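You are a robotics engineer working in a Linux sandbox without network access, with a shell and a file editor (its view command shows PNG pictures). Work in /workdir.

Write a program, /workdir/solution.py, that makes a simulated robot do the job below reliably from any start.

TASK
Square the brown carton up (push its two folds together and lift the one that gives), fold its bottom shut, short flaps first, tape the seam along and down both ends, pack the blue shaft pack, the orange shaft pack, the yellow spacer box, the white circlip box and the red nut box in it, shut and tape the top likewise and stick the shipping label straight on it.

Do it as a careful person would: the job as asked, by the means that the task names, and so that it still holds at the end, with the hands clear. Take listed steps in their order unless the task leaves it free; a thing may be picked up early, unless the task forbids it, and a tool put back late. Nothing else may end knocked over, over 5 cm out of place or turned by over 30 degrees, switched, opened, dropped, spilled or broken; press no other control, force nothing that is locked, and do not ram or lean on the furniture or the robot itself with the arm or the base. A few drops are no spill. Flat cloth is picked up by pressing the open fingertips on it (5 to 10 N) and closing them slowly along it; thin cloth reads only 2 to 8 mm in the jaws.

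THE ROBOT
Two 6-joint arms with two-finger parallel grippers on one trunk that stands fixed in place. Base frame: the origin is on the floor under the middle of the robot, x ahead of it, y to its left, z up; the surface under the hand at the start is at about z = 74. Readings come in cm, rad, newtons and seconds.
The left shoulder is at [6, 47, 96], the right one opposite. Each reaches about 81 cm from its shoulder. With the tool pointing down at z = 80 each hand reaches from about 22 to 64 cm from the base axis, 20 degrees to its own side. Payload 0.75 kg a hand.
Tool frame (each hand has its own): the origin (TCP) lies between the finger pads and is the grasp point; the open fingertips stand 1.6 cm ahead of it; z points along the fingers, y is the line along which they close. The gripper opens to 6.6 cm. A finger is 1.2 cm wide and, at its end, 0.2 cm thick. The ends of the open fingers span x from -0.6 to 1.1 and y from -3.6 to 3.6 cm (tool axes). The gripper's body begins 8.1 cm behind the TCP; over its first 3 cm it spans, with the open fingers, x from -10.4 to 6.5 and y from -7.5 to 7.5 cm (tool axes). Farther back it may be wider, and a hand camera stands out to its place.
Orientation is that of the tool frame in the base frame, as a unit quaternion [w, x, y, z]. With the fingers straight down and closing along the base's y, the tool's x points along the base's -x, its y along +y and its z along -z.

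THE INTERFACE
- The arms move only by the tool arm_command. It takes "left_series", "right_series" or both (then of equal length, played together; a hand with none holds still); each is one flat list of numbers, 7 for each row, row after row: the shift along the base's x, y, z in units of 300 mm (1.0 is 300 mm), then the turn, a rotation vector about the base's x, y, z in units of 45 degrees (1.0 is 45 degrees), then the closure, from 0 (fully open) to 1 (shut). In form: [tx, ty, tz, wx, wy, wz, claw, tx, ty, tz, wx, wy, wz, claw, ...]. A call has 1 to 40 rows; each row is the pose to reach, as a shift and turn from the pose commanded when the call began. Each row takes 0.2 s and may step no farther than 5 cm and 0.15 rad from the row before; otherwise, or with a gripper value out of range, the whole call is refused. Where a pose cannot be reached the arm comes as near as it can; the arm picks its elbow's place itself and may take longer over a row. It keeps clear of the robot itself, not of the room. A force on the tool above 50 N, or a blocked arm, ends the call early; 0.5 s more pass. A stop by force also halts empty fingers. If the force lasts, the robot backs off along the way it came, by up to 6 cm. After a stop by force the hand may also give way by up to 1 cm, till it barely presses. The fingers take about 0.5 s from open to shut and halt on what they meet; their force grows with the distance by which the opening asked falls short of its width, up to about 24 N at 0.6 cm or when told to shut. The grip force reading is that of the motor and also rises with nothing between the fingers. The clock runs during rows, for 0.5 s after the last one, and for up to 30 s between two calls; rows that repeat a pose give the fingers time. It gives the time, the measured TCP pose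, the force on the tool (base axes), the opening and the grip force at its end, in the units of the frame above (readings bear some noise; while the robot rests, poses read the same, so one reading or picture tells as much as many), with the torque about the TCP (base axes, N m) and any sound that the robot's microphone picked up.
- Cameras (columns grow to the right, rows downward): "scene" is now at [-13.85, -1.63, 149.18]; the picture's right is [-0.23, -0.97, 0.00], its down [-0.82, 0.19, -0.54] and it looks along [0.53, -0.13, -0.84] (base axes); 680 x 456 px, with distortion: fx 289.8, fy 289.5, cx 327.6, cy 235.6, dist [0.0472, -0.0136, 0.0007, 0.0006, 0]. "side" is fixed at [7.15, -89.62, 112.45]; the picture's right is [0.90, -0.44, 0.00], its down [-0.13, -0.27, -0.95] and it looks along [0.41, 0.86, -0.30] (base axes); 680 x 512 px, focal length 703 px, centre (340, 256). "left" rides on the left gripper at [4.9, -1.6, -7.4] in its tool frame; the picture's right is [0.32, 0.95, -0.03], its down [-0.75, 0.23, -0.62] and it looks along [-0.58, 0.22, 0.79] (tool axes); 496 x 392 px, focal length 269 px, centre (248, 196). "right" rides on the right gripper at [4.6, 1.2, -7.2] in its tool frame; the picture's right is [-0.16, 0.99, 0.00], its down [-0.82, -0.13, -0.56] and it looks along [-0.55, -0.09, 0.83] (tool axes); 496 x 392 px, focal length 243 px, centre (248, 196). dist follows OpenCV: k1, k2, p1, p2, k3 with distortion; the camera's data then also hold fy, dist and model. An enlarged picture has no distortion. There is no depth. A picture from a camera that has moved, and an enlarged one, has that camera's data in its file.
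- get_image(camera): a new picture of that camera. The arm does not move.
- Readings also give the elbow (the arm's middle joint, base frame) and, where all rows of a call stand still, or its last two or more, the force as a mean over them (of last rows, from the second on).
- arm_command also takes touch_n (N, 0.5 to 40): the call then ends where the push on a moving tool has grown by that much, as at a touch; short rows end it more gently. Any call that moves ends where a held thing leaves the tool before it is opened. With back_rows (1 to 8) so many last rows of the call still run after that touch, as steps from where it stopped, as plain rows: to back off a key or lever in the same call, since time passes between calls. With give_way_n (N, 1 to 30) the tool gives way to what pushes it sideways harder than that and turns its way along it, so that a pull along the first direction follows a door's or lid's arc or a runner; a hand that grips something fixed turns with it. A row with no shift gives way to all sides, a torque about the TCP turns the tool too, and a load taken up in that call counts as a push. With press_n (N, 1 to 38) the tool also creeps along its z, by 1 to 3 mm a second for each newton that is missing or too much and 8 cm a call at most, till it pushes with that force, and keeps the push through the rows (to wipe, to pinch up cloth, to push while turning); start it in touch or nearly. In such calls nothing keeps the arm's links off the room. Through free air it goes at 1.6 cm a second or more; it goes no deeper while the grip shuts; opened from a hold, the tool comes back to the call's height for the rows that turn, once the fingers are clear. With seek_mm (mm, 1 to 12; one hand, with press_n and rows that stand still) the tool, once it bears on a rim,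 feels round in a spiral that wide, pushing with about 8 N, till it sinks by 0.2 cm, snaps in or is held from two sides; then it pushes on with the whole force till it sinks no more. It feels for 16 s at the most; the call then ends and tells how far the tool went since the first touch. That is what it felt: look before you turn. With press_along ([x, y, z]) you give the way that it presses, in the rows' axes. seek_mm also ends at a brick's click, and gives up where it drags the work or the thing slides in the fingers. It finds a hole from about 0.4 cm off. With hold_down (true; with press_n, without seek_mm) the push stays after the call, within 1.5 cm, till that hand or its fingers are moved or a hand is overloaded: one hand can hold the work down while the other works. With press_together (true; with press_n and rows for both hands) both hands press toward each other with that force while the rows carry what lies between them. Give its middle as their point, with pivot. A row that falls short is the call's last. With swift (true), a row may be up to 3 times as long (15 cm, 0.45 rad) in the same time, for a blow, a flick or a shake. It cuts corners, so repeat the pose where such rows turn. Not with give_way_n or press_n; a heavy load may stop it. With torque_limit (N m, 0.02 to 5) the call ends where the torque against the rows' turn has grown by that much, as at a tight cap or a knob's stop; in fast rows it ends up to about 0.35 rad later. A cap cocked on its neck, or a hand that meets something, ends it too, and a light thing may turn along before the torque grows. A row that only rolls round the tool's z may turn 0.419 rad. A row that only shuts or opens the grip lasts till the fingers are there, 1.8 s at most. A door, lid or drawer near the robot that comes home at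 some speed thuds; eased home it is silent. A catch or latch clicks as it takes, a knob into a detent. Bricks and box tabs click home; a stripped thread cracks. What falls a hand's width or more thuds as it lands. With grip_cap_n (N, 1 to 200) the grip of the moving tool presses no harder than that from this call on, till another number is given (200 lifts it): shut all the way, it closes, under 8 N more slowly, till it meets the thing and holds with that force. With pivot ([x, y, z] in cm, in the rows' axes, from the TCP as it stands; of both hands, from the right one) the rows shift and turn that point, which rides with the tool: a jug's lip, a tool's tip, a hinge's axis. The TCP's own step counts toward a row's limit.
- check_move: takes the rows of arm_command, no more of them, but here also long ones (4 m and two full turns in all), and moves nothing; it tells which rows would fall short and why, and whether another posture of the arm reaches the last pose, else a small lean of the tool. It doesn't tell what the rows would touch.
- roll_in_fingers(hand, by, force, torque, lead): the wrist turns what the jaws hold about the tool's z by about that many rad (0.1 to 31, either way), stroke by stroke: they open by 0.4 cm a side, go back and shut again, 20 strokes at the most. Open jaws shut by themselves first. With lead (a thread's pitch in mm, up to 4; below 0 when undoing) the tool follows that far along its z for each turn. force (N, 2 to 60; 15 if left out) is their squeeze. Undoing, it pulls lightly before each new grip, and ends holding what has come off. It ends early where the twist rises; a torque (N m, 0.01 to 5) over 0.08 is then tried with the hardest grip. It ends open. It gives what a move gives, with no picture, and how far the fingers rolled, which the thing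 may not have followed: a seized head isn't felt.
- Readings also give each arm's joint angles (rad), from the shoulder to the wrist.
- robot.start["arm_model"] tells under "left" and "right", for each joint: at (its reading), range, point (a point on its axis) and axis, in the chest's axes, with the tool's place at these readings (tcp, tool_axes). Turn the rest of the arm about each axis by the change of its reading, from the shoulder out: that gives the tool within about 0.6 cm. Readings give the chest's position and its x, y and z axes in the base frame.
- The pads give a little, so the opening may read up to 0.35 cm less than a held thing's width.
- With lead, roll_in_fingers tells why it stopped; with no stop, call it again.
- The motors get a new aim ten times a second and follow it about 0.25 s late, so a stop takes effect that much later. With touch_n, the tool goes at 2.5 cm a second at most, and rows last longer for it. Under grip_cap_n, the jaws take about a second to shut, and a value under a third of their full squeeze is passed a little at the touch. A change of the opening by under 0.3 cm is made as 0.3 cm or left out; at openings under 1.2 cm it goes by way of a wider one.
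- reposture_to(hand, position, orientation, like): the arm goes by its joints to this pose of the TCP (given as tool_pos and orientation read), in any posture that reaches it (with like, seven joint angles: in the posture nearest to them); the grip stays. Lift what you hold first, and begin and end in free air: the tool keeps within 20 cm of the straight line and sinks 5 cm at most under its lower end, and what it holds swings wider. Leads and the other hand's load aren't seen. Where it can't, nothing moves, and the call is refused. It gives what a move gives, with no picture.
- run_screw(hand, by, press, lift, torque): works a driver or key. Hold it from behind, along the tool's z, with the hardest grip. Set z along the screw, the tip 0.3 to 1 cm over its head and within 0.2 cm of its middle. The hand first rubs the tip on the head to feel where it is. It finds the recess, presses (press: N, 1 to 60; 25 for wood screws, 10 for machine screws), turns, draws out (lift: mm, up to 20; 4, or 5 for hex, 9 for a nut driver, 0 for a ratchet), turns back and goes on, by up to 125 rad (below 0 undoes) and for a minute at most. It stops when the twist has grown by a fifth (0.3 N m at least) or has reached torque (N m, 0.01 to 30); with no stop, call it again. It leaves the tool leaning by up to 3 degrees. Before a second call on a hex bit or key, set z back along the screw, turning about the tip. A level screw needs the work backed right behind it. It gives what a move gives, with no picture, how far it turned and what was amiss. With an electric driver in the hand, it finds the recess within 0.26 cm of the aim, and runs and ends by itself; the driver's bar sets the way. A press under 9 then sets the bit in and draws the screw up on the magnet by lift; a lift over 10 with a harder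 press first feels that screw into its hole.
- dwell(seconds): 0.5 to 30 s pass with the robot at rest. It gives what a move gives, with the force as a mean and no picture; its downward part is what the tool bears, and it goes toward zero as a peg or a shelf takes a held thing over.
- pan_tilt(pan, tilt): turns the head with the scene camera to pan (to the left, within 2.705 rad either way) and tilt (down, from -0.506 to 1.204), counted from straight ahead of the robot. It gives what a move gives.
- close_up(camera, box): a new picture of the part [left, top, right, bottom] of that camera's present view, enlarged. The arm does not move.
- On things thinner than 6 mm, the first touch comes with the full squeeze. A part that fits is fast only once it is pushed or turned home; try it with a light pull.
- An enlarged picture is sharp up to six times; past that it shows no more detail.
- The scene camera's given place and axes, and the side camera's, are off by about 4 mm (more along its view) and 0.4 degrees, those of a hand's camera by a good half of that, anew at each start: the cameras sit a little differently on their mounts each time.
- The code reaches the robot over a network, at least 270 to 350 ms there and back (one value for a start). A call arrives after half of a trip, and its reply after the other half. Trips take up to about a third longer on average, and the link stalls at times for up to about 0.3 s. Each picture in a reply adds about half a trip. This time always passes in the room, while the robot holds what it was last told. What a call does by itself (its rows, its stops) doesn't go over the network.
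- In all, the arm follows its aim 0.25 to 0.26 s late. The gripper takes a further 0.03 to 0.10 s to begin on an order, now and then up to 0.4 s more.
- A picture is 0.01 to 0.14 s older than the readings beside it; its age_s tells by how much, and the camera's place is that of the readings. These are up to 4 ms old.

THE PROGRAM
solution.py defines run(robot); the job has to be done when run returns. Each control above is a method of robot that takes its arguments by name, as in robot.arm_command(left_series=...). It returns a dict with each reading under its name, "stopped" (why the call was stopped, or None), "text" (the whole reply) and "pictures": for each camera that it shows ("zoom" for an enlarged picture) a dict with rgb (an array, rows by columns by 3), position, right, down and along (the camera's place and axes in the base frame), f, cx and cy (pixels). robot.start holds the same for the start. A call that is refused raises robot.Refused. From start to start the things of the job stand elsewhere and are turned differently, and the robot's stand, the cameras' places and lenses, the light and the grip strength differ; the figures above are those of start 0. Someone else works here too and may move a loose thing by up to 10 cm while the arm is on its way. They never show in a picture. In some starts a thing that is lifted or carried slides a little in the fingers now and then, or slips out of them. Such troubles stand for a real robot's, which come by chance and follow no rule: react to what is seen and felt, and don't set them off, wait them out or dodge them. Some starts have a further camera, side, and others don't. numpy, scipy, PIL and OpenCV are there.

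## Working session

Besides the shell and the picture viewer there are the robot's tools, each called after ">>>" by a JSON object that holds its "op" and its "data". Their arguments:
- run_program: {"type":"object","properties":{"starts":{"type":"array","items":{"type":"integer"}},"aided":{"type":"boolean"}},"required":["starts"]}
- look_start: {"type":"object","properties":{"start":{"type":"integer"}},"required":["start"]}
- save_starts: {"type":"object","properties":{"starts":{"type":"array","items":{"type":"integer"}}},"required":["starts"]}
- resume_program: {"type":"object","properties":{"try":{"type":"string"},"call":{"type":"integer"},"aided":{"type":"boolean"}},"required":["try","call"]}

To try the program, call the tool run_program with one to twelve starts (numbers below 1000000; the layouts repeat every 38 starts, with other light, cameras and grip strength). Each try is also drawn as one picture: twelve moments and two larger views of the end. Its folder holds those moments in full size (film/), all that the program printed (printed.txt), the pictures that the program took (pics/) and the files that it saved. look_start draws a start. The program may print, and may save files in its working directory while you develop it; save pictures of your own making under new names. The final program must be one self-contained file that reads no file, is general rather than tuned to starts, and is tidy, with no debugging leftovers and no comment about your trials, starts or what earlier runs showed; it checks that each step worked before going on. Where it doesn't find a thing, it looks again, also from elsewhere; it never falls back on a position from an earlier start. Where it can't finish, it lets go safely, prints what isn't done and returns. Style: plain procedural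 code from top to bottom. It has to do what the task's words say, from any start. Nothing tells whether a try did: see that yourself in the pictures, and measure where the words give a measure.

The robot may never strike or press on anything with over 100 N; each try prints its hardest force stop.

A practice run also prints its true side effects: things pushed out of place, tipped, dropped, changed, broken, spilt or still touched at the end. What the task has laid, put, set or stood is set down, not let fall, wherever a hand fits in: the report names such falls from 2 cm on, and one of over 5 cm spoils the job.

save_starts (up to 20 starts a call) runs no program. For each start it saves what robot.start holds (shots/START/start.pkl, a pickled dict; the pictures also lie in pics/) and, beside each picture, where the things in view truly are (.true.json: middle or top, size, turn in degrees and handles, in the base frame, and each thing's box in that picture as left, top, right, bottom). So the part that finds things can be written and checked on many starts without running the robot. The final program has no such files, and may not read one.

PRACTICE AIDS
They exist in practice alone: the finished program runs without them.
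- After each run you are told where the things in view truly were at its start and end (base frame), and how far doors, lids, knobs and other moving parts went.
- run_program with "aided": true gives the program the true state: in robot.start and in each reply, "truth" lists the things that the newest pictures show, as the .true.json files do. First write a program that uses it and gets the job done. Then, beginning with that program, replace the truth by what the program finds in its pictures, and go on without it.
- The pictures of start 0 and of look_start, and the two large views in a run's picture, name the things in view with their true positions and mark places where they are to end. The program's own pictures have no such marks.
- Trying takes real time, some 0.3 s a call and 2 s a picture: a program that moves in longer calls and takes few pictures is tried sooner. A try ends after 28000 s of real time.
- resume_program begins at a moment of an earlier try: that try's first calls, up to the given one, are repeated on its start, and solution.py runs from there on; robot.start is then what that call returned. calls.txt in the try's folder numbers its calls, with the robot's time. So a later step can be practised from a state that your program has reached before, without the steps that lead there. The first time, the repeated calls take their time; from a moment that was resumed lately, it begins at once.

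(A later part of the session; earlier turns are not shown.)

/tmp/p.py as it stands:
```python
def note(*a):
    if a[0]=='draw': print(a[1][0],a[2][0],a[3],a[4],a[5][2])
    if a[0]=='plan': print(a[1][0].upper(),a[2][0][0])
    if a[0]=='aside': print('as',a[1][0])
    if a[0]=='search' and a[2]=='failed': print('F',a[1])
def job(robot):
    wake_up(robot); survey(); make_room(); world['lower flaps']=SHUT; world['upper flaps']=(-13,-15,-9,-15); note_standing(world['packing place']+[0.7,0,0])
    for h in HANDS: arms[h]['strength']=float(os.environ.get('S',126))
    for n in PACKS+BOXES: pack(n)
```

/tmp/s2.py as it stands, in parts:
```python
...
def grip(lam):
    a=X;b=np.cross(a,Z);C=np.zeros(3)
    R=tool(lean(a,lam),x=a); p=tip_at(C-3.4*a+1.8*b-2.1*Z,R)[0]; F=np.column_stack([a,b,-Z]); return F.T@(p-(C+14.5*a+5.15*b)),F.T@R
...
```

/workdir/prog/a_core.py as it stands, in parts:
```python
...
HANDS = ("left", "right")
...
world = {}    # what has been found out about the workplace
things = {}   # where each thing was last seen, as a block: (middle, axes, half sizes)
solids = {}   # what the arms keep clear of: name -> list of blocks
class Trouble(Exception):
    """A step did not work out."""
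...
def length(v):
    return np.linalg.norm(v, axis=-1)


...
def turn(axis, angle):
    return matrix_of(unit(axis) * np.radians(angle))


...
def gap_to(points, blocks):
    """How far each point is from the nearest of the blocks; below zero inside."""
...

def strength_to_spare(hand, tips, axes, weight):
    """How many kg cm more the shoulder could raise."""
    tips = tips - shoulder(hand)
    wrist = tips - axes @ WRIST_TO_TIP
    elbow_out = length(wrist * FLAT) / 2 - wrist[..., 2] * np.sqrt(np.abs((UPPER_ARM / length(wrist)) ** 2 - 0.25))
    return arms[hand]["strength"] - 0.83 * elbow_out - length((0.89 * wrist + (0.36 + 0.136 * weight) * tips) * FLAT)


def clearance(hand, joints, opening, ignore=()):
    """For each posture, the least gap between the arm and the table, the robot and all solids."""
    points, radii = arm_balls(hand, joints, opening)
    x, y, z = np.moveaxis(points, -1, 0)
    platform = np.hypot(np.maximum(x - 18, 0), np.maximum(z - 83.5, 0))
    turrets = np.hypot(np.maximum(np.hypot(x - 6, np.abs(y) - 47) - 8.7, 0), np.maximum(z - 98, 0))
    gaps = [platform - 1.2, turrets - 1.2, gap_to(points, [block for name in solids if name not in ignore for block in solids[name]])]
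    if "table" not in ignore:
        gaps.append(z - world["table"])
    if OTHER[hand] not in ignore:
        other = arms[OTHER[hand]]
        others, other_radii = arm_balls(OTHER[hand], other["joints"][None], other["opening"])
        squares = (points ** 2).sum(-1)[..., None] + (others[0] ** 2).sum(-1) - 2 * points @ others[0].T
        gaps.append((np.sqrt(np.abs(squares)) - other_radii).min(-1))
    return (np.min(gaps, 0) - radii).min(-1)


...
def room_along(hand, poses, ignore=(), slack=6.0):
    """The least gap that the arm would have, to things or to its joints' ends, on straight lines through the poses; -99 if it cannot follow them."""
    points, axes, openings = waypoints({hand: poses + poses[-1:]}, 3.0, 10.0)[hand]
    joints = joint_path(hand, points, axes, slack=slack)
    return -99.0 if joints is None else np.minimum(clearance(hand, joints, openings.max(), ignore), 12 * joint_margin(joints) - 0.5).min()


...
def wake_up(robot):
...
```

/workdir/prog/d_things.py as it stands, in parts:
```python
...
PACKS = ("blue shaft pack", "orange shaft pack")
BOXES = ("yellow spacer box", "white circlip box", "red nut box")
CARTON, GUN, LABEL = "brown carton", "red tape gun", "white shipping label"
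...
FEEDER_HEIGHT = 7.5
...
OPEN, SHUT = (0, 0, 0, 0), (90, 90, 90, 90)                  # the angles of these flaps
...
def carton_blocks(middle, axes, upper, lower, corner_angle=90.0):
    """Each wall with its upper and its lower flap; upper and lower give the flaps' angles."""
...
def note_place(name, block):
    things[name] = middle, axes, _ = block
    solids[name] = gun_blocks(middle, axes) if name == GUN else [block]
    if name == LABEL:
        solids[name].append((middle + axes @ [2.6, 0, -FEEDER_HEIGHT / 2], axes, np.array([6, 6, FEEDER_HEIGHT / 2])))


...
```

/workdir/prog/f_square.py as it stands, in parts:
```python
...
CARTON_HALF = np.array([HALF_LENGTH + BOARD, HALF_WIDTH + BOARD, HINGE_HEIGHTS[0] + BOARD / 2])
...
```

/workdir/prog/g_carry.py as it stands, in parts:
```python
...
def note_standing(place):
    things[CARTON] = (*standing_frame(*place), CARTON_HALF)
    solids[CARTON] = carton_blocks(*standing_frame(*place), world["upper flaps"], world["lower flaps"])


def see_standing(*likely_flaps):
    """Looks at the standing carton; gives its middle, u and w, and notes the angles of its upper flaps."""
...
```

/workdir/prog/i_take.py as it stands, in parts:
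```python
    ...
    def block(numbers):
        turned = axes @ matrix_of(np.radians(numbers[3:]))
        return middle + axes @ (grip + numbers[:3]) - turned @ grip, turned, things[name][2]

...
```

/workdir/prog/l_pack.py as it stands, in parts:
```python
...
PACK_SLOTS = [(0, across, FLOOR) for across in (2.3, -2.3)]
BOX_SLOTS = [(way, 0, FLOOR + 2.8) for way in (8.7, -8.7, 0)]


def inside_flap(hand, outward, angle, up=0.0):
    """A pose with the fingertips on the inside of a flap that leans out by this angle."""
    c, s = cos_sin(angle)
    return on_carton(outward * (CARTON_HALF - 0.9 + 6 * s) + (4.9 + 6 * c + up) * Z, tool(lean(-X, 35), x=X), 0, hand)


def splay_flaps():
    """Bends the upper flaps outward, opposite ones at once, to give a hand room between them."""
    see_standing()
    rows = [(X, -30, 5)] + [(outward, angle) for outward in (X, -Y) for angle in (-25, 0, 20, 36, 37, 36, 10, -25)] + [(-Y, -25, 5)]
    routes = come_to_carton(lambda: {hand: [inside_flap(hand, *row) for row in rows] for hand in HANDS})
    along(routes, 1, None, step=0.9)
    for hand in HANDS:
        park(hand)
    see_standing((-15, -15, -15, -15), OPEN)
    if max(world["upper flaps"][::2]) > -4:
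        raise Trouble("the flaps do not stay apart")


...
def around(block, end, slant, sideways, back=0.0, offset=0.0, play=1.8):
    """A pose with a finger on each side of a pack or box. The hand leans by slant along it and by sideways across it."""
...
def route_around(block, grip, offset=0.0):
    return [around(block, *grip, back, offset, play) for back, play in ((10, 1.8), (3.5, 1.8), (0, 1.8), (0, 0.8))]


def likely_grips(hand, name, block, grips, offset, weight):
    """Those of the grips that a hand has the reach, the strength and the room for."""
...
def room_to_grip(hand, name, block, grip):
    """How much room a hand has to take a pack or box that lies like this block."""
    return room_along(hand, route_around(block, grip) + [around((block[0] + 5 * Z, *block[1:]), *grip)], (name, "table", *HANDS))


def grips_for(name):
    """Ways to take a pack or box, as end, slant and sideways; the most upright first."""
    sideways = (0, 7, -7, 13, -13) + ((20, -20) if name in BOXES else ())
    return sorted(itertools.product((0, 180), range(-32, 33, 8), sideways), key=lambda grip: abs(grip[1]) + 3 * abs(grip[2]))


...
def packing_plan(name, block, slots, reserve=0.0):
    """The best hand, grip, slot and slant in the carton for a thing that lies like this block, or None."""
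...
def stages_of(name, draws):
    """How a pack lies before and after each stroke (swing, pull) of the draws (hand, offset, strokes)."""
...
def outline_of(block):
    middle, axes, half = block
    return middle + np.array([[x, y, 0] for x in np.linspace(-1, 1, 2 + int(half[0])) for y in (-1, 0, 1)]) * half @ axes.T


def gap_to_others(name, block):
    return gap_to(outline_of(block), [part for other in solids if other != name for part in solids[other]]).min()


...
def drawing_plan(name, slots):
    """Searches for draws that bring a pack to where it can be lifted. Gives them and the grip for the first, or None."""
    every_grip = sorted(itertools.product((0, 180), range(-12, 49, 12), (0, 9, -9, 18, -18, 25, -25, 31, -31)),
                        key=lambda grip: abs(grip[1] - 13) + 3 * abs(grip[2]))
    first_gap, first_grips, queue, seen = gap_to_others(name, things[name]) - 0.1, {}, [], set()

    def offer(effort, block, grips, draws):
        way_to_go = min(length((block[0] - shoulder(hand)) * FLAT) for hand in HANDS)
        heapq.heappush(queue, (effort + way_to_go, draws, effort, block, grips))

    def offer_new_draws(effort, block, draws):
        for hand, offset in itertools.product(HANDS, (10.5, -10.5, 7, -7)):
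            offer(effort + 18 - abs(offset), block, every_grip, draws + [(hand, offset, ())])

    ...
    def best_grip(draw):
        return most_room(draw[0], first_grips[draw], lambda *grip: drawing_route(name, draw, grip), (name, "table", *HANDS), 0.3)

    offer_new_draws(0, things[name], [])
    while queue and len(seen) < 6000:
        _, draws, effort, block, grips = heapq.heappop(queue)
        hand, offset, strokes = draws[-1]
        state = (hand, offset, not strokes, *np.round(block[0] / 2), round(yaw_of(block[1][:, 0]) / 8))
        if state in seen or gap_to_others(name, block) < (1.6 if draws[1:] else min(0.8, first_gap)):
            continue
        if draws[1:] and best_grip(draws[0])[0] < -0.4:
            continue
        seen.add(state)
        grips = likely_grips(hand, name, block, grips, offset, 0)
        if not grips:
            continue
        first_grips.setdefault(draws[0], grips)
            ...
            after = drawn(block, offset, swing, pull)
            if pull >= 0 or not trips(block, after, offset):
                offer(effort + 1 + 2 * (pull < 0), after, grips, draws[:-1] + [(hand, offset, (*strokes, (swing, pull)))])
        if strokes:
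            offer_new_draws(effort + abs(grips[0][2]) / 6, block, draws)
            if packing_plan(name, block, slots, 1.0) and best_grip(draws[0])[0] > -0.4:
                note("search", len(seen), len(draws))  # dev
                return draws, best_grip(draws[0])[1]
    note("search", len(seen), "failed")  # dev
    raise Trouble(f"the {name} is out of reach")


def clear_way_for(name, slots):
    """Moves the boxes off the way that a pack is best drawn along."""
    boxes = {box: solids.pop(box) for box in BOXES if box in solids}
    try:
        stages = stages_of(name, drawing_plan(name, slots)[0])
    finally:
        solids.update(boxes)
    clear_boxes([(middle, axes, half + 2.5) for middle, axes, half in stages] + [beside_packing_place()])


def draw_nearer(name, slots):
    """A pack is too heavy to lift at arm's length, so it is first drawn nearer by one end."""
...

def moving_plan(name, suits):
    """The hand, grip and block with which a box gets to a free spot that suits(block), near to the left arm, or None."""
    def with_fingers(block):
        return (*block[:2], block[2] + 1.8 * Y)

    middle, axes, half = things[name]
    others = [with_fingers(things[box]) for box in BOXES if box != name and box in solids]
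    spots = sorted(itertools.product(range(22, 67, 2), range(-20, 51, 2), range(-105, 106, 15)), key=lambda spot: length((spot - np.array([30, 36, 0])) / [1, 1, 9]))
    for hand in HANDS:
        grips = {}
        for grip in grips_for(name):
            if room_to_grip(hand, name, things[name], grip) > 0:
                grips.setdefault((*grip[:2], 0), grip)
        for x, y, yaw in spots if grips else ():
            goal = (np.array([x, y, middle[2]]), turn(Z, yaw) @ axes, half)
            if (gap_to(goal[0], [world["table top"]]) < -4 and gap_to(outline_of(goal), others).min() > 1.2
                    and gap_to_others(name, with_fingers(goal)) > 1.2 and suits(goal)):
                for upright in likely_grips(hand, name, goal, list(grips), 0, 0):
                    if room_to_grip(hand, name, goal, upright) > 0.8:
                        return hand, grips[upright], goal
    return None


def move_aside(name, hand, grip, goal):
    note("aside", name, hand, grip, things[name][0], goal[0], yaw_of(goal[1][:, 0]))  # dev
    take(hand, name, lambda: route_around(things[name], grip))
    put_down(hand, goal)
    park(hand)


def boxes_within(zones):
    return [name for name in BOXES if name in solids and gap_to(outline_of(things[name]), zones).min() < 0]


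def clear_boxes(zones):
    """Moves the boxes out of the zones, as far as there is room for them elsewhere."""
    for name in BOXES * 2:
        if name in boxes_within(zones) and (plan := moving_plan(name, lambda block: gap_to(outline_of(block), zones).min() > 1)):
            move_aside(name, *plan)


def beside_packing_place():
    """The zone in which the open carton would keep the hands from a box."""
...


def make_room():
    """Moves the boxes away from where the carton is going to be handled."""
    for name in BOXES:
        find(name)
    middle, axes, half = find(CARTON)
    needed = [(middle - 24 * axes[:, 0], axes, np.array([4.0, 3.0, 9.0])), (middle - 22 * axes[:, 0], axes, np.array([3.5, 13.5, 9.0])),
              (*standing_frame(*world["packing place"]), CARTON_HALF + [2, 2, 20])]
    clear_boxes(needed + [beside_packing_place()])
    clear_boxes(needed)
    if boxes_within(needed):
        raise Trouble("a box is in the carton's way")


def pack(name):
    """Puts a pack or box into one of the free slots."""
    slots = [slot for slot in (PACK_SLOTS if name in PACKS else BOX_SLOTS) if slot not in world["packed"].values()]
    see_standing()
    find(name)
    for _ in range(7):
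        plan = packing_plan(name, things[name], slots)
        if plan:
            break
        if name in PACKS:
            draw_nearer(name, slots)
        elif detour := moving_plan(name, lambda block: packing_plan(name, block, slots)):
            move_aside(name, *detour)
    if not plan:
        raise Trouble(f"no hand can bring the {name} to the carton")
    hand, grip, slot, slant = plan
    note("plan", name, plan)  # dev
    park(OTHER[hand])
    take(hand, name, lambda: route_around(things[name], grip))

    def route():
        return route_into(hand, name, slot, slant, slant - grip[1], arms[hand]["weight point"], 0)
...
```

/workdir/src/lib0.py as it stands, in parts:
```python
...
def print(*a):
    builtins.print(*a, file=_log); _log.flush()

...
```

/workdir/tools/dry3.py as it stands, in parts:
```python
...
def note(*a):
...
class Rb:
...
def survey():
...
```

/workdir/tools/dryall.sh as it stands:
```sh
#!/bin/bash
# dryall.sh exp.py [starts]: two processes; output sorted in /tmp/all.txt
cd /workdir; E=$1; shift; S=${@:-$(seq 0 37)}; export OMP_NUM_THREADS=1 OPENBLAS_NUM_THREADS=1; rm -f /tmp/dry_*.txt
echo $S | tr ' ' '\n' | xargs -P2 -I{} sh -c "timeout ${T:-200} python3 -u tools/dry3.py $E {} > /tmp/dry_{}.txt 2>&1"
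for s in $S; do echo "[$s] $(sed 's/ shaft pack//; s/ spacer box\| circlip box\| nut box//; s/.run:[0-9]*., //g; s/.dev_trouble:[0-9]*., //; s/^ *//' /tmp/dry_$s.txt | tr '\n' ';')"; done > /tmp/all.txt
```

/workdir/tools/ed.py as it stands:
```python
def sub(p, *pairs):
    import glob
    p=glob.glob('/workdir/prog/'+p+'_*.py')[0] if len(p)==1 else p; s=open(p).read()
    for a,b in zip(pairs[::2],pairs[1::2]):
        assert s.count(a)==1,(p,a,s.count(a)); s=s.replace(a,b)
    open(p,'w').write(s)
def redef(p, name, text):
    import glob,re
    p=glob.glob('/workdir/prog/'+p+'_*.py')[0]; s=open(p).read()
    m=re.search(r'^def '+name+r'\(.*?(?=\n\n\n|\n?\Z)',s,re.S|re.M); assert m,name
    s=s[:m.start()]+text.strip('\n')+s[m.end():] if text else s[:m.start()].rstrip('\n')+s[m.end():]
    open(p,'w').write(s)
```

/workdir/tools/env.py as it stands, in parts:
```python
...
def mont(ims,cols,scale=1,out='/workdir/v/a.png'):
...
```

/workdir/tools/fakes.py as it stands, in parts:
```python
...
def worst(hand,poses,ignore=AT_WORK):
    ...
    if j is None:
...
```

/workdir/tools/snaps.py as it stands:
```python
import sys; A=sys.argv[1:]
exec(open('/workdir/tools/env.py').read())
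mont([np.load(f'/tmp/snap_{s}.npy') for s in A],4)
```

View /workdir/v/a.png

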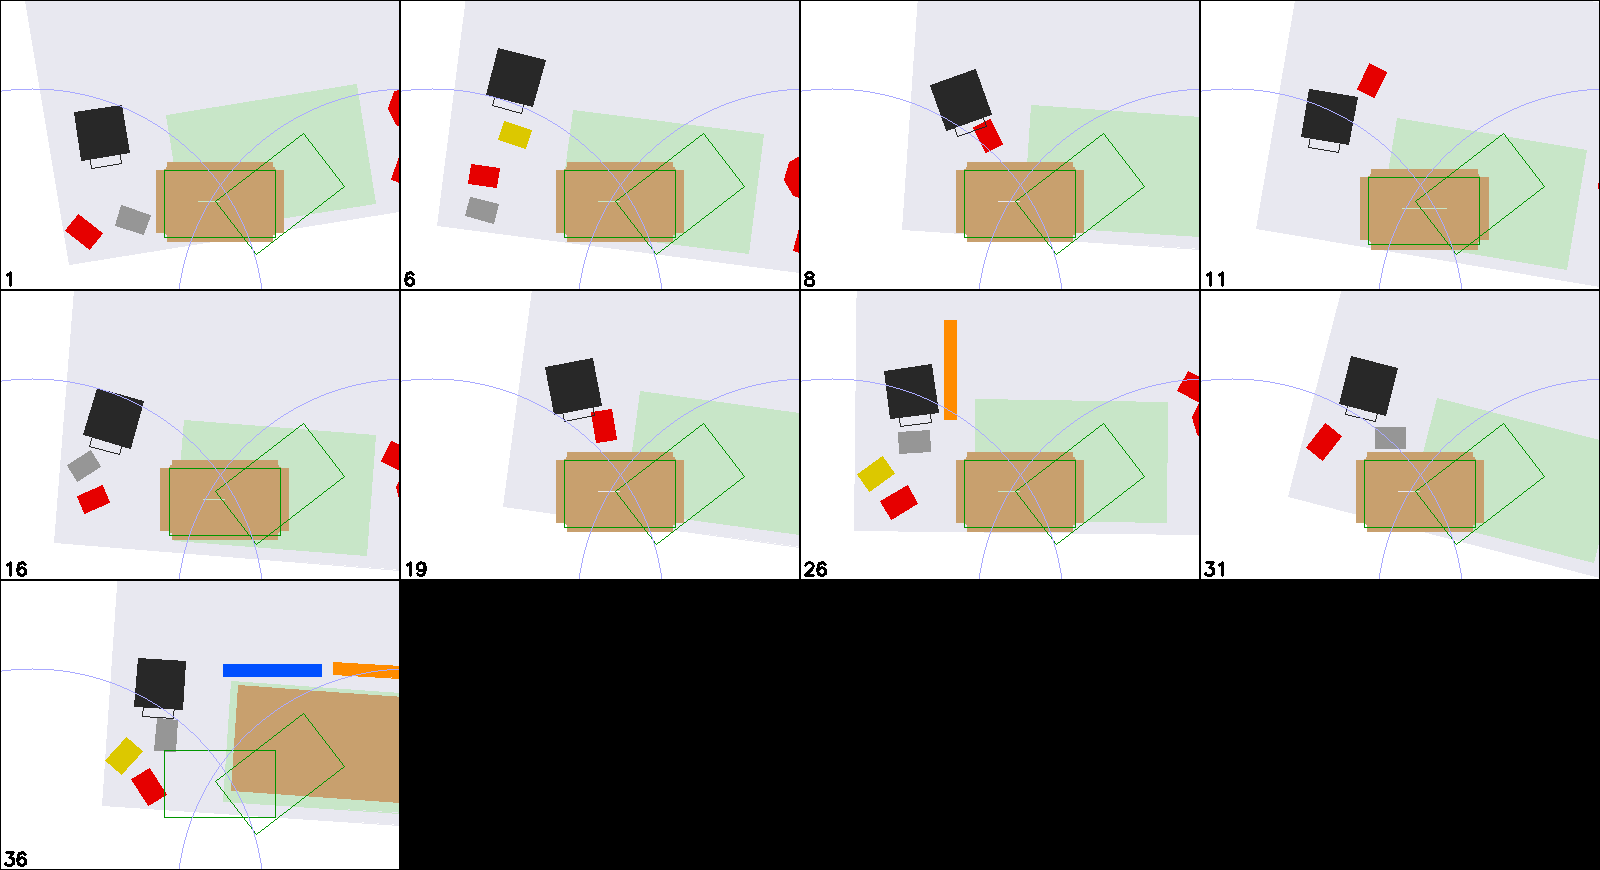

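```bash
cd /workdir && cat > /tmp/e1.py <<'E'
exec(open('/workdir/tools/ed.py').read())
redef('l','beside_packing_place','')
redef('l','boxes_within','''def well_placed(name, zones, margin, block):
    """Whether a box would be out of the zones, and could be taken while the carton stands open at the packing place."""
    if gap_to(outline_of(block), zones).min() < margin:
        return False
    x, y, yaw = world["packing place"]
    present, solids[CARTON] = solids[CARTON], carton_blocks([x, y, world["table"] + CARTON_HALF[2]], turn(Z, yaw), SPREAD, SHUT)
    within_reach = any(room_to_grip("left", name, block, grip) > 0.8 for grip in likely_grips("left", name, block, MOVING_GRIPS, 0, 0))
    solids[CARTON] = present
    return within_reach
''')
redef('l','clear_boxes','''def clear_boxes(zones):
    """Moves the boxes out of the zones, as far as there is room for them elsewhere."""
    for name in BOXES * 2:
        if name in solids and not well_placed(name, zones, 0, things[name]):
            if plan := moving_plan(name, functools.partial(well_placed, name, zones, 0.7)):
                move_aside(name, *plan)
''')
redef('l','moving_plan','''def moving_plan(name, suits):
    """The hand, grip and block with which a box gets to a free spot that suits(block), near to the left arm, or None."""
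    def with_fingers(block):
        return (*block[:2], block[2] + 1.6 * Y)

    middle, _, half = things[name]
    others = [with_fingers(things[box]) for box in BOXES if box != name and box in solids]
    spots = sorted(itertools.product(np.arange(22, 67, 1.5), np.arange(-20, 51, 1.5)), key=lambda spot: np.hypot(spot[0] - 28, spot[1] - 32))
    for hand in HANDS:
        grips = {(*grip[:2], 0): grip for grip in likely_grips(hand, name, things[name], MOVING_GRIPS, 0, 0)[::-1]
                 if room_to_grip(hand, name, things[name], grip) > 0}
        for spot, yaw in itertools.product(spots if grips else (), (90, -90, 60, -120, 120, -60, 0, 180)):
            goal = (np.array([*spot, middle[2]]), turn(Z, yaw), half)
            if (gap_to(goal[0], [world["table top"]]) < -3.5 and gap_to(outline_of(goal), others).min() > 1
                    and gap_to_others(name, with_fingers(goal)) > 1 and suits(goal)):
                for squared in likely_grips(hand, name, goal, [grip for grip in MOVING_GRIPS if grip in grips], 0, 0):
                    if room_to_grip(hand, name, goal, squared) > 0.7:
                        return hand, grips[squared], goal
    return None
''')
redef('l','grips_for','')
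sub('l','''    clear_boxes(needed + [beside_packing_place()])
    clear_boxes(needed)
    if boxes_within(needed):''','''    clear_boxes(needed)
    if any(gap_to(outline_of(things[name]), needed).min() < -1 for name in BOXES):''',' + [beside_packing_place()]','',
'grips_for(name)','LIFTING_GRIPS','see_standing((-15, -15, -15, -15), OPEN)','see_standing(SPREAD, OPEN)',
'''for way in (8.7, -8.7, 0)]
''','''for way in (8.7, -8.7, 0)]
SPREAD = (-15, -15, -15, -15)
# Ways to take a pack or box, the easiest first: from which end, and how far the hand leans along it and across it.
MOVING_GRIPS = sorted(itertools.product((0, 180), range(-32, 57, 8), (0, 7, -7, 13, -13, 20, -20, 26, -26)),
                      key=lambda grip: abs(grip[1]) + 3 * abs(grip[2]))
LIFTING_GRIPS = [grip for grip in MOVING_GRIPS if grip[1] <= 32 and abs(grip[2]) <= 13]
DRAWING_GRIPS = sorted(itertools.product((0, 180), range(-12, 49, 12), (0, 9, -9, 18, -18, 25, -25, 31, -31)),
                       key=lambda grip: abs(grip[1] - 13) + 3 * abs(grip[2]))
''','''    every_grip = sorted(itertools.product((0, 180), range(-12, 49, 12), (0, 9, -9, 18, -18, 25, -25, 31, -31)),
                        key=lambda grip: abs(grip[1] - 13) + 3 * abs(grip[2]))
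''','','block, every_grip, draws','block, DRAWING_GRIPS, draws')
E
python3 /tmp/e1.py;  time T=100 tools/dryall.sh /tmp/p.py 8 11 19 31 36; cut -c1-250 /tmp/all.txt; sed -i "s/if a\[0\]=='plan': print(a\[1\]\[0\].upper(),a\[2\]\[0\]\[0\])/if a[0]=='plan': print(a[1][0].upper(),a[2][0][0],*(a[2][1:] if V else ()))/" /tmp/p.py; echo "_n=note
def note(*a):
    _n(*a)
    if V and re.search(V,str(a[0])): print(*map(_f,a))" >> /tmp/p.py; V='unreach|no way' python3 tools/dry3.py /tmp/p.py 1 6 16 | grep -v '^as\|^[bo] '
```

```text
[8] as y;8 TROUBLE a box is in the carton's way ['job:7', 'make_room:273'];
[11] as w;b r 10.5 ppR 0;B r;o r 10.5 pppppp 0;O r;Y l;W l;11 TROUBLE no hand can bring the red to the carton ['job:9', 'pack:290'];
[19] as y;as w;as r;b r 10.5 RRpppp 0;B r;O r;Y l;W l;R l;19 ok 336 131 3.0;
[31] as y;B r;o r 10.5 ppRpppRp 0;O r;Y l;31 TROUBLE no hand can bring the white to the carton ['job:9', 'pack:290'];
[36] as y;36 TROUBLE a box is in the carton's way ['job:7', 'make_room:273'];
B r (0, 8, 7) (0, -2.3, -4.5) 8
O r (180, 8, -13) (0, 2.3, -4.5) 8
Y l (0, 32, 7) (8.7, 0, -1.7000000000000002) 32
W l (180, -16, 0) (-8.7, 0, -1.7000000000000002) -16
R l (0, 8, 0) (0, 0, -1.7000000000000002) 8
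1 ok 337 124 3.2
B r (180, 32, -13) (0, 2.3, -4.5) 24
F 64
6 TROUBLE the orange shaft pack is out of reach ['job:9', 'pack:286', 'draw_nearer:196', 'drawing_plan:180']
B r (0, 0, 0) (0, 2.3, -4.5) 0
O r (180, 24, -7) (0, -2.3, -4.5) 24
Y l (0, 24, 7) (8.7, 0, -1.7000000000000002) 24
16 TROUBLE the left arm does not reach ['job:9', 'pack:299', 'travel:522']
real	0m10.877s
user	0m19.703s
sys	0m0.344s
```

```bash
cd /workdir && cat > /tmp/q.py <<'E'
def job(robot):
    wake_up(robot); survey()
    name={31:BOXES[1],11:BOXES[2],8:BOXES[2],36:BOXES[1]}[Rb.s]; blk=things[name]
    def best(blk,t):
        r=sorted(((room_to_grip('left',name,blk,g),g) for g in MOVING_GRIPS),reverse=True)[:2]
        for b in r: print('  ',t,round(b[0],1),b[1],worst('left',route_around(blk,b[1])+[around((blk[0]+5*Z,*blk[1:]),*b[1])],(name,'table',*HANDS)))
    best(blk,'flat')
    world['lower flaps']=SHUT; world['upper flaps']=(-13,-15,-9,-15); note_standing(world['packing place']+[0.7,0,0])
    for b in BOXES: solids.pop(b)
    best(blk,'open')
    for x,y in ((49,12),(49.5,9),(50,5)): best((np.array([x,y,blk[0][2]]),turn(Z,-90),blk[2]),(x,y))
E
python3 tools/dry3.py /tmp/q.py 31 11 8 36
```

```text
   flat 0.6 (0, 0, 7) ('0.6 at 5/10', 'white shipping label', 2, 0.6)
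   flat 0.5 (0, -8, 13) ('0.5 at 6/10', 'yellow spacer box', 6, 0.5)
   open -1.6 (180, -24, 7) ('-1.6 at 8/10', 'brown carton', 3, -1.6)
   open -1.6 (0, 24, -7) ('-1.6 at 8/10', 'brown carton', 7, -1.6)
   (49, 12) -0.4 (0, 56, 13) ('-0.4 at 6/10', 'brown carton', 6, -0.4)
   (49, 12) -0.8 (0, 48, 7) ('-0.8 at 6/10', 'brown carton', 6, -0.8)
   (49.5, 9) -1.5 (0, 8, -7) ('-1.5 at 7/10', 'brown carton', 12, -1.5)
   (49.5, 9) -1.5 (180, -8, 7) ('-1.5 at 7/10', 'brown carton', 11, -1.5)
   (50, 5) -1.5 (0, 16, -7) ('-1.5 at 8/10', 'brown carton', 8, -1.5)
   (50, 5) -1.5 (0, 24, -13) ('-1.5 at 5/10', 'white shipping label', 3, -1.5)
31 ok 7 5 0.7
   flat -0.8 (0, 40, 26) ('-0.8 at 6/10', 'white shipping label', 17, -0.8)
   flat -1.2 (0, 40, 20) ('-1.2 at 6/10', 'white shipping label', 17, -1.2)
   open -0.8 (0, 40, 26) ('-0.8 at 5/10', 'brown carton', 23, -0.8)
   open -1.2 (0, 40, 20) ('-1.2 at 6/10', 'white shipping label', 17, -1.2)
   (49, 12) 0.6 (180, -16, 13) ('0.6 at 6/10', 'white shipping label', 18, 0.6)
   (49, 12) 0.1 (180, -8, 13) ('0.3 at 8/10', 'brown carton', 15, 0.3)
   (49.5, 9) 0.6 (180, -16, 13) ('0.6 at 6/10', 'white shipping label', 18, 0.6)
   (49.5, 9) 0.4 (0, 16, -13) ('0.4 at 6/10', 'white shipping label', 17, 0.4)
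   (50, 5) 1.0 (0, 32, -13) ('1.0 at 6/10', 'orange shaft pack', 2, 1.0)
   (50, 5) 0.2 (0, 32, -7) ('0.2 at 8/10', 'brown carton', 8, 0.2)
11 ok 8 5 0.6
   flat 4.3 (180, 0, -26) ('4.3 at 6/10', 'yellow spacer box', 4, 4.3)
   flat 4.3 (180, 8, -26) ('4.3 at 6/10', 'yellow spacer box', 4, 4.3)
   open -1.4 (180, 16, 26) ('-1.4 at 6/10', 'brown carton', 2, -1.4)
   open -1.7 (0, 16, -7) ('-1.7 at 1/10', 'brown carton', 7, -1.7)
   (49, 12) -1.1 (180, -32, -13) ('-1.1 at 4/10', 'white shipping label', 6, -1.1)
   (49, 12) -1.2 (0, 56, 13) ('-1.2 at 5/10', 'white shipping label', 3, -1.2)
   (49.5, 9) -1.6 (0, 8, -7) ('-1.6 at 5/10', 'white shipping label', 3, -1.6)
   (49.5, 9) -1.7 (180, -8, 7) ('-1.7 at 5/10', 'white shipping label', 7, -1.7)
   (50, 5) -1.2 (0, 24, -13) ('-1.2 at 6/10', 'white shipping label', 17, -1.2)
   (50, 5) -1.4 (180, -24, 13) ('-1.4 at 5/10', 'white shipping label', 7, -1.4)
8 ok 8 5 0.8
   flat 3.6 (0, 16, -7) ('3.6 at 7/10', 'white shipping label', 2, 3.6)
   flat 3.6 (0, 16, -13) ('3.6 at 7/10', 'white shipping label', 2, 3.6)
   open 0.2 (0, -16, -26) ('0.2 at 4/10', 'white shipping label', 3, 0.2)
   open 0.1 (0, -16, -20) ('0.1 at 4/10', 'white shipping label', 3, 0.1)
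   (49, 12) -1.2 (180, -32, -13) ('-1.2 at 6/10', 'brown carton', 2, -1.2)
   (49, 12) -1.5 (0, 56, 26) ('-1.5 at 7/10', 'brown carton', 18, -1.5)
   (49.5, 9) -1.8 (0, 8, -7) ('-1.8 at 5/10', 'white shipping label', 2, -1.8)
   (49.5, 9) -1.9 (0, 32, 0) ('-1.9 at 5/10', 'white shipping label', 2, -1.9)
   (50, 5) -1.1 (180, -24, 13) ('-1.1 at 6/10', 'white shipping label', 18, -1.1)
   (50, 5) -1.3 (0, 24, -13) ('-1.3 at 6/10', 'white shipping label', 17, -1.3)
36 ok 8 5 0.7
```

```bash
cd /workdir && cat > /tmp/e1.py <<'E'
exec(open('/workdir/tools/ed.py').read())
redef('l','clear_boxes','''def clear_boxes(zones):
    """Moves the boxes out of the zones. Where one finds no spot, the others are moved closer together."""
    boxes = sorted((name for name in BOXES if name in solids), key=lambda name: length(things[name][0][:2] - BOX_CORNER))
    for k, name in enumerate(boxes * 3):
        misplaced = [box for box in boxes if not well_placed(box, zones, 0, things[box])]
        if name in misplaced or (misplaced and k >= len(boxes)):
            plan = moving_plan(name, functools.partial(well_placed, name, zones, 0.7))
            if plan and (name in misplaced or length(plan[2][0] - things[name][0]) > 1.2):
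                move_aside(name, *plan)
''')
sub('l','key=lambda spot: np.hypot(spot[0] - 28, spot[1] - 32))','key=lambda spot: length(spot - BOX_CORNER))',
'SPREAD = (-15, -15, -15, -15)\n','SPREAD = (-15, -15, -15, -15)\nBOX_CORNER = np.array([28.0, 32.0])   # boxes that are in the way go as near to here as they can\n',
'half + 2.5) for','half + 3.5) for',
'''        for hand, offset in itertools.product(HANDS, (10.5, -10.5, 7, -7)):
            offer(effort + 18 - abs(offset), block, DRAWING_GRIPS, draws + [(hand, offset, ())])''',
'''        for hand, share in itertools.product(HANDS, (0.88, -0.88, 0.6, -0.6) if name in PACKS else (0.6, -0.6)):
            offer(effort + 18 - 12 * abs(share), block, DRAWING_GRIPS, draws + [(hand, share * block[2][0], ())])''',
'''        if name in PACKS:
            draw_nearer(name, slots)
        elif detour := moving_plan(name, lambda block: packing_plan(name, block, slots)):
            move_aside(name, *detour)
''','''        if name in BOXES and (detour := moving_plan(name, lambda block: packing_plan(name, block, slots))):
            move_aside(name, *detour)
        else:
            draw_nearer(name, slots)
''')
E
python3 /tmp/e1.py; sed -i 's/a\[2\]\[0\],a\[3\],a\[4\]/a[2][0],round(a[3]),a[4]/' /tmp/p.py; time T=100 tools/dryall.sh /tmp/p.py 6 8 11 18 26 31 36; cut -c1-250 /tmp/all.txt; grep -n "def dev_unreach" -A4 prog/dev.py;  V='.' python3 tools/dry3.py /tmp/p.py 16 | tail -4
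```

```text
[6] as r;B r;as r;F 70;6 TROUBLE the orange is out of reach ['job:9', 'pack:292', 'draw_nearer:197', 'drawing_plan:181'];
[8] as r;as w;as y;b r 11 ppppRpp -18;B r;o r -11 LLL 0;O r;Y l;W l;R l;8 ok 369 143 5.8;
[11] as w;as y;as w;b r 11 ppR 0;B r;o r 11 pppppp 0;O r;Y l;W l;F 4;11 TROUBLE the red is out of reach ['job:9', 'pack:292', 'draw_nearer:196', 'clear_way_for:188', 'drawing_plan:181'];
[18] as w;b l -7 LX -31;F 80;18 TROUBLE the blue is out of reach ['job:9', 'pack:292', 'draw_nearer:196', 'clear_way_for:188', 'drawing_plan:181'];
[26] as y;as w;b r 11 RRRppppRp 25;B r;F 9;26 TROUBLE the orange is out of reach ['job:9', 'pack:292', 'draw_nearer:196', 'clear_way_for:188', 'drawing_plan:181'];
[31] as y;as r;as w;B r;o r 11 ppRpppRp 0;O r;Y l;W l;R l;31 ok 325 127 5.2;
[36] as r;as w;36 TROUBLE a box is in the carton's way ['job:7', 'make_room:277'];
23:def dev_unreachable(hand, cut):
24-    o = postures_for(hand, cut[0], cut[1]); m = joint_margin(o); k = m.max(1).argmin()
25-    note('UNREACHABLE', hand, 'now', arms[hand]['joints'], 'worst', k, len(o), cut[0][k], o[k, 0], o[k, 1], 'first', o[0, 0], 'last', o[-1, 0])
26-def dev_state(): return dict(arms=arms, world=world, solids=solids, things=things, DEV=DEV, link={k: v for k, v in link.items() if k != 'robot'})
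27-def ckpt(name=''):
R l (0, 32, 0) (8.7, 0, -1.7000000000000002) 32
plan red nut box (left (0 32 0) (8.70 0 -1.70) 32)
strength 75.73 126.00
16 ok 311 117 2.7
real	0m16.026s
user	0m28.791s
sys	0m0.930s
```

```bash
cd /workdir && cat > /tmp/q.py <<'E'
exec(open('/tmp/p.py').read())
_dp=drawing_plan
def drawing_plan(name,slots):
    try: d,g=_dp(name,slots)
    except Trouble:
        blk=things[name]
        for hand,sh in itertools.product(HANDS,(.88,-.88,.6,-.6)):
            off=sh*blk[2][0]; b=max((room_along(hand,route_around(blk,g,off),(name,'table',*HANDS)),g) for g in DRAWING_GRIPS)
            if b[0]>-50: print('  ',hand,sh,round(b[0],1),b[1],worst(hand,route_around(blk,b[1],off),(name,'table',*HANDS)),likely_grips(hand,name,blk,DRAWING_GRIPS,off,0)[:4])
        raise
    print(' P',[(h[0],round(o),"".join({8: "L", -8: "R", 3: "p", -3: "X"}[sum(s)] for s in st)) for h,o,st in d],g); return d,g
E
python3 tools/dry3.py /tmp/q.py 6 18 26 11 36 | grep -v '^[A-Z] [lr]' | cut -c1-200; python3 tools/snaps.py 6 18 36
```

```text
as r
 P [('l', -11, 'pppppppppRp')] (0, 24, -31)
as r
F 70
   left -0.88 1.4 (0, 12, 0) ('1.4 at 5/8', 'white shipping label', 3, 1.4) [(0, 12, 0), (0, 24, 0), (180, -12, 0), (0, 12, 9)]
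   left -0.6 1.4 (0, 24, 9) ('1.4 at 6/8', 'brown carton', 23, 1.4) [(0, 24, 0), (0, 36, 0), (180, -12, 0), (0, 24, 9)]
6 TROUBLE the orange shaft pack is out of reach ['job:9', 'pack:292', 'draw_nearer:197', 'drawing_plan:4', 'drawing_plan:181']
 P [('l', -7, 'LX'), ('l', -11, 'LLp'), ('l', -7, 'LLpp'), ('l', -11, 'pppppp')] (180, 0, -31)
as w
 P [('l', -7, 'LX'), ('l', -11, 'LLp'), ('l', -7, 'LLpp'), ('l', -11, 'pppppp')] (180, 0, -31)
b l -7 LX -31
F 80
   left -0.88 2.0 (180, 0, -31) ('2.0 at 6/8', 'white shipping label', 18, 2.0) [(180, -12, -18), (0, 0, 25), (180, 0, -25), (180, -12, -25)]
   left -0.6 0.9 (0, 12, 31) ('0.9 at 6/8', 'white shipping label', 16, 0.9) [(0, 12, 25), (0, 12, 31), (180, -12, -25), (0, 0, 31)]
18 TROUBLE the blue shaft pack is out of reach ['job:9', 'pack:292', 'draw_nearer:196', 'clear_way_for:188', 'drawing_plan:4', 'drawing_plan:181']
as y
as w
 P [('r', 11, 'RRRppppRp')] (0, 12, 25)
 P [('r', 11, 'RRRppppRp')] (0, 12, 25)
b r 11 RRRppppRp 25
F 9
   left -0.88 0.3 (0, 48, -31) ('0.3 at 6/8', 'white shipping label', 0, 0.3) [(0, 12, 18), (0, 48, -9), (0, 48, -18), (0, 48, -25)]
   left 0.6 -3.6 (0, 48, -18) ('-3.6 at 6/8', 'white shipping label', 15, -3.6) []
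   left -0.6 -0.6 (0, 24, 18) ('-0.6 at 6/8', 'white shipping label', 2, -0.6) []
26 TROUBLE the orange shaft pack is out of reach ['job:9', 'pack:292', 'draw_nearer:196', 'clear_way_for:188', 'drawing_plan:4', 'drawing_plan:181']
as w
as y
as w
 P [('r', 11, 'ppR')] (0, 12, 0)
 P [('r', 11, 'ppR')] (0, 12, 0)
b r 11 ppR 0
 P [('r', 11, 'pppppp')] (180, 12, 0)
 P [('r', 11, 'pppppp')] (180, 12, 0)
o r 11 pppppp 0
F 4
   left 0.88 -1.0 (0, 48, 18) ('-1.0 at 3/8', 'white shipping label', 17, -1.0) []
   left -0.88 -0.7 (0, 24, 18) ('-0.7 at 5/8', 'white shipping label', 2, -0.7) []
   left 0.6 -1.2 (0, 48, 25) ('-1.2 at 1/8', 'brown carton', 22, -1.2) []
   left -0.6 -1.1 (0, 36, 25) ('-1.1 at 6/8', 'white shipping label', 17, -1.1) []
11 TROUBLE the red nut box is out of reach ['job:9', 'pack:292', 'draw_nearer:196', 'clear_way_for:188', 'drawing_plan:4', 'drawing_plan:181']
as r
as w
36 TROUBLE a box is in the carton's way ['job:7', 'make_room:277']
```

View /workdir/v/a.png

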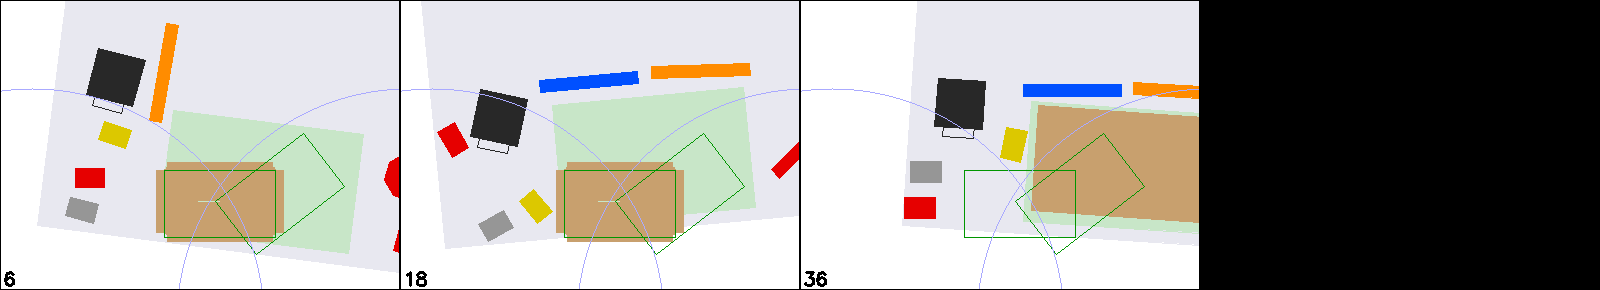

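```bash
cd /workdir && ls runs | sed -n '55,70p' | tr '\n' ' '; ls runs/059*/ | head -20; ls runs/059*/pics | head; cat tools/vw.py
```

```text
053_start20 054_start20 055_start20 056_start20 057_start20 058_start20 059_start20 060_start20 061_start15 061_start20 061_start21 061_start27 061_start3 061_start4 062_start20 062_start21 calls.txt
film
film.png
joints.txt
log.txt
pics
printed.txt
solution.py
state_168.pkl
state_177.pkl
207_scene.json
207_scene.png
208_zoom.json
208_zoom.png
211_zoom.json
211_zoom.png
212_left.json
212_left.png
214_zoom.json
214_zoom.png
# vw.py run cols scale n n n ... : saved views with fitted outline
import sys; A=sys.argv[1:]
exec(open('/workdir/tools/env.py').read())
ims=[]
for n in A[3:]:
    r,n=(n.split(':') if ':' in n else (A[0],n))
    for f in sorted(glob.glob(f'runs/{r}/view_*{n}*')) if not n.isdigit() else glob.glob(f'runs/{r}/view_{int(n):04d}*')[:1]:
        d=load(f); im=d['view']['rgb'].copy()
        if 'parts' in d and not os.environ.get('RAW'): im=draw(d['view'],d['parts'])
        cv2.putText(im,f.split('start')[1].replace('/view_',' ')[:-4],(3,16),0,0.55,(255,255,0),2); ims.append(im)
mont(ims,int(A[1]),float(A[2]))
```

```bash
cd /workdir && python3 - <<'E'
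exec(open('/workdir/tools/env.py').read())
mont([cv2.imread(f'runs/059_start20/pics/{n}.png')[...,::-1] for n in ('208_zoom','211_zoom','212_left')],3,0.7)
E
```

```text
(no output)
```

View /workdir/v/a.png

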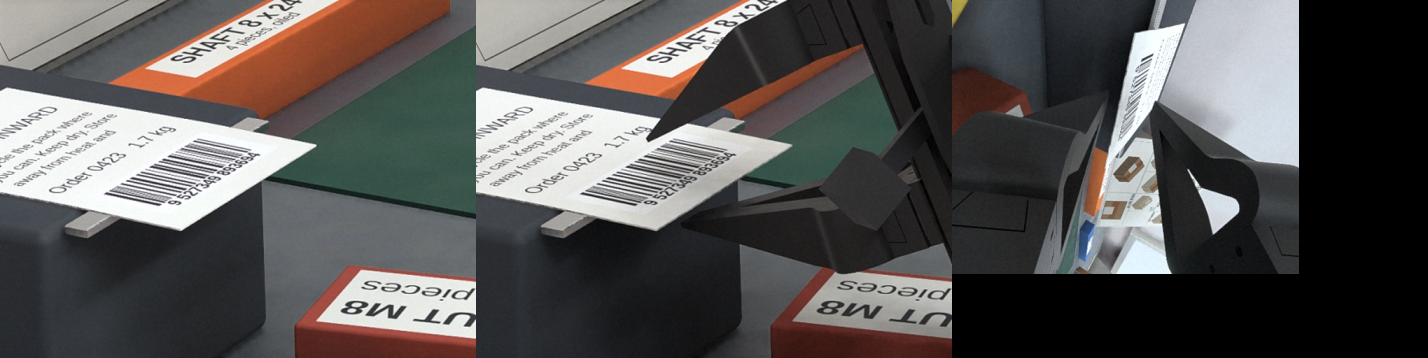

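```bash
cd /workdir && cat > /tmp/e1.py <<'E'
exec(open('/workdir/tools/ed.py').read())
sub('d','[2.6, 0, -FEEDER_HEIGHT / 2], axes, np.array([6, 6, FEEDER_HEIGHT / 2])','[3, 0, -FEEDER_HEIGHT / 2], axes, np.array([5.5, 5.9, FEEDER_HEIGHT / 2])')
redef('l','clear_way_for','''def cleared_drawing_plan(name, slots):
    """Moves the boxes off the way that a thing is best drawn along, and gives the plan for drawing it."""
    boxes = {box: solids.pop(box) for box in BOXES if box in solids}
    plan = drawing_plan(name, slots)
    solids.update(boxes)
    for margin in (3, 9) if plan else ():
        clear_boxes([(middle, axes, half + margin) for middle, axes, half in stages_of(name, plan[0])], 1)
        if among_boxes := drawing_plan(name, slots):
            return among_boxes
    raise Trouble(f"the {name} is out of reach")
''')
sub('l','''    note("search", len(seen), "failed")  # dev
    raise Trouble(f"the {name} is out of reach")''','''    note("search", len(seen), "failed")  # dev
    return None''','''    clear_way_for(name, slots)
    draws, grip = drawing_plan(name, slots)
''','''    draws, grip = cleared_drawing_plan(name, slots)
''','def clear_boxes(zones):','def clear_boxes(zones, rounds):','boxes * 3','boxes * rounds','clear_boxes(needed)','clear_boxes(needed, 3)',
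'Where one finds no spot, the others are moved closer together.','From the second round on, all are moved closer together to make room.',
'(1.6 if draws[1:] else min(0.8, first_gap))','min(1.6 if draws[1:] else 0.8, first_gap)','things[name]) - 0.1, {}','things[name]) - 0.4, {}',
'''    spots = sorted(itertools.product(np.arange(22, 67, 1.5), np.arange(-20, 51, 1.5)), key=lambda spot: length(spot - BOX_CORNER))
''','''    spots = np.array(sorted(itertools.product(range(22, 60), range(-10, 51), [middle[2]]), key=lambda spot: length(spot[:2] - BOX_CORNER)))
    spots = spots[(gap_to(spots, [world["table top"]]) < -3.2) & (gap_to(spots, all_but(name)) > 4.5)]
''','goal = (np.array([*spot, middle[2]]), turn(Z, yaw), half)','goal = (spot, turn(Z, yaw), half)',
'''            if (gap_to(goal[0], [world["table top"]]) < -3.5 and gap_to(outline_of(goal), others).min() > 1
                    and gap_to_others(name, with_fingers(goal)) > 1 and suits(goal)):''',
'''            if gap_to(outline_of(goal), others).min() > 1 and gap_to_others(name, with_fingers(goal)) > 1 and suits(goal):''',
'''def gap_to_others(name, block):
    return gap_to(outline_of(block), [part for other in solids if other != name for part in solids[other]]).min()''',
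'''def gap_to_others(name, block):
    return gap_to(outline_of(block), all_but(name)).min()''',
'''    for hand in HANDS:
        grips = {(*grip[:2], 0): grip for grip in likely_grips(hand, name, things[name], MOVING_GRIPS, 0, 0)[::-1]
                 if room_to_grip(hand, name, things[name], grip) > 0}
''','''    for least, hand in itertools.product((0.5, -1), HANDS):
        grips = {(*grip[:2], 0): grip for grip in MOVING_GRIPS[::-1] if room_to_grip(hand, name, things[name], grip) > least}
''')
sub('a','gap_to(points, [block for name in solids if name not in ignore for block in solids[name]])','gap_to(points, all_but(*ignore))',
'def strength_to_spare(','''def all_but(*names):
    return [block for name in solids if name not in names for block in solids[name]]


def strength_to_spare(''')
E
python3 /tmp/e1.py; time python3 tools/dry3.py /tmp/q.py 6 18 26 11 36 | grep -v '^[A-Z] [lr]' | cut -c1-200
```

```text
as r
 P [('l', -11, 'pppppppppRp')] (0, 24, -31)
as r
 P [('l', -11, 'ppp'), ('l', -7, 'ppRppLppppppR')] (180, 0, 18)
o l -11 ppp 18
 P [('l', -11, 'pppppppppR')] (180, 12, 25)
 P [('l', -11, 'pppppRR')] (180, -12, 25)
o l -11 pppppRR 25
6 ok 336 128 3.6
 P [('l', -7, 'LLL'), ('l', -11, 'LLpp'), ('l', -7, 'pLpppp')] (180, 0, -31)
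as y
as w
 P [('l', -7, 'LLL'), ('l', -11, 'LLpp'), ('l', -7, 'pLpppp')] (180, 0, -31)
b l -7 LLL -31
 P [('l', -7, 'LpLpp'), ('l', -11, 'pppppp')] (0, 12, 9)
 P [('l', -7, 'LpLpp'), ('l', -11, 'pppppL')] (0, 12, 9)
b l -7 LpLpp 9
 P [('r', 11, 'RpRpppRR')] (180, 12, -18)
 P [('r', 11, 'RpRpppRR')] (180, 12, -18)
o r 11 RpRpppRR -18
18 ok 356 137 3.8
as y
as w
 P [('r', 11, 'RRRppppRp')] (0, 12, 25)
 P [('r', 11, 'RRRppppRp')] (0, 12, 25)
b r 11 RRRppppRp 25
 P [('l', -11, 'L'), ('l', -7, 'pR'), ('l', -11, 'Rppppppp')] (0, 12, 9)
as r
as w
 P [('l', -11, 'L'), ('l', -7, 'pR'), ('l', -11, 'Rpppppppp')] (0, 12, 9)
o l -11 L 9
F 207Traceback (most recent call last):
  File "/workdir/tools/dry3.py", line 39, in <module>
    try: job(Rb()); print(s,'ok',round(Rb.t),DEV['n'],round(time.time()-t0,1))
         ~~~^^^^^^
  File "<string>", line 9, in job
  File "/workdir/prog/l_pack.py", line 292, in pack
    draw_nearer(name, slots)
    ~~~~~~~~~~~^^^^^^^^^^^^^
  File "/workdir/prog/l_pack.py", line 198, in draw_nearer
    draws, grip = cleared_drawing_plan(name, slots)
                  ~~~~~~~~~~~~~~~~~~~~^^^^^^^^^^^^^
  File "/workdir/prog/l_pack.py", line 187, in cleared_drawing_plan
    plan = drawing_plan(name, slots)
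  File "<string>", line 4, in drawing_plan
TypeError: cannot unpack non-iterable NoneType object

real	0m11.053s
user	0m10.849s
sys	0m0.306s
```

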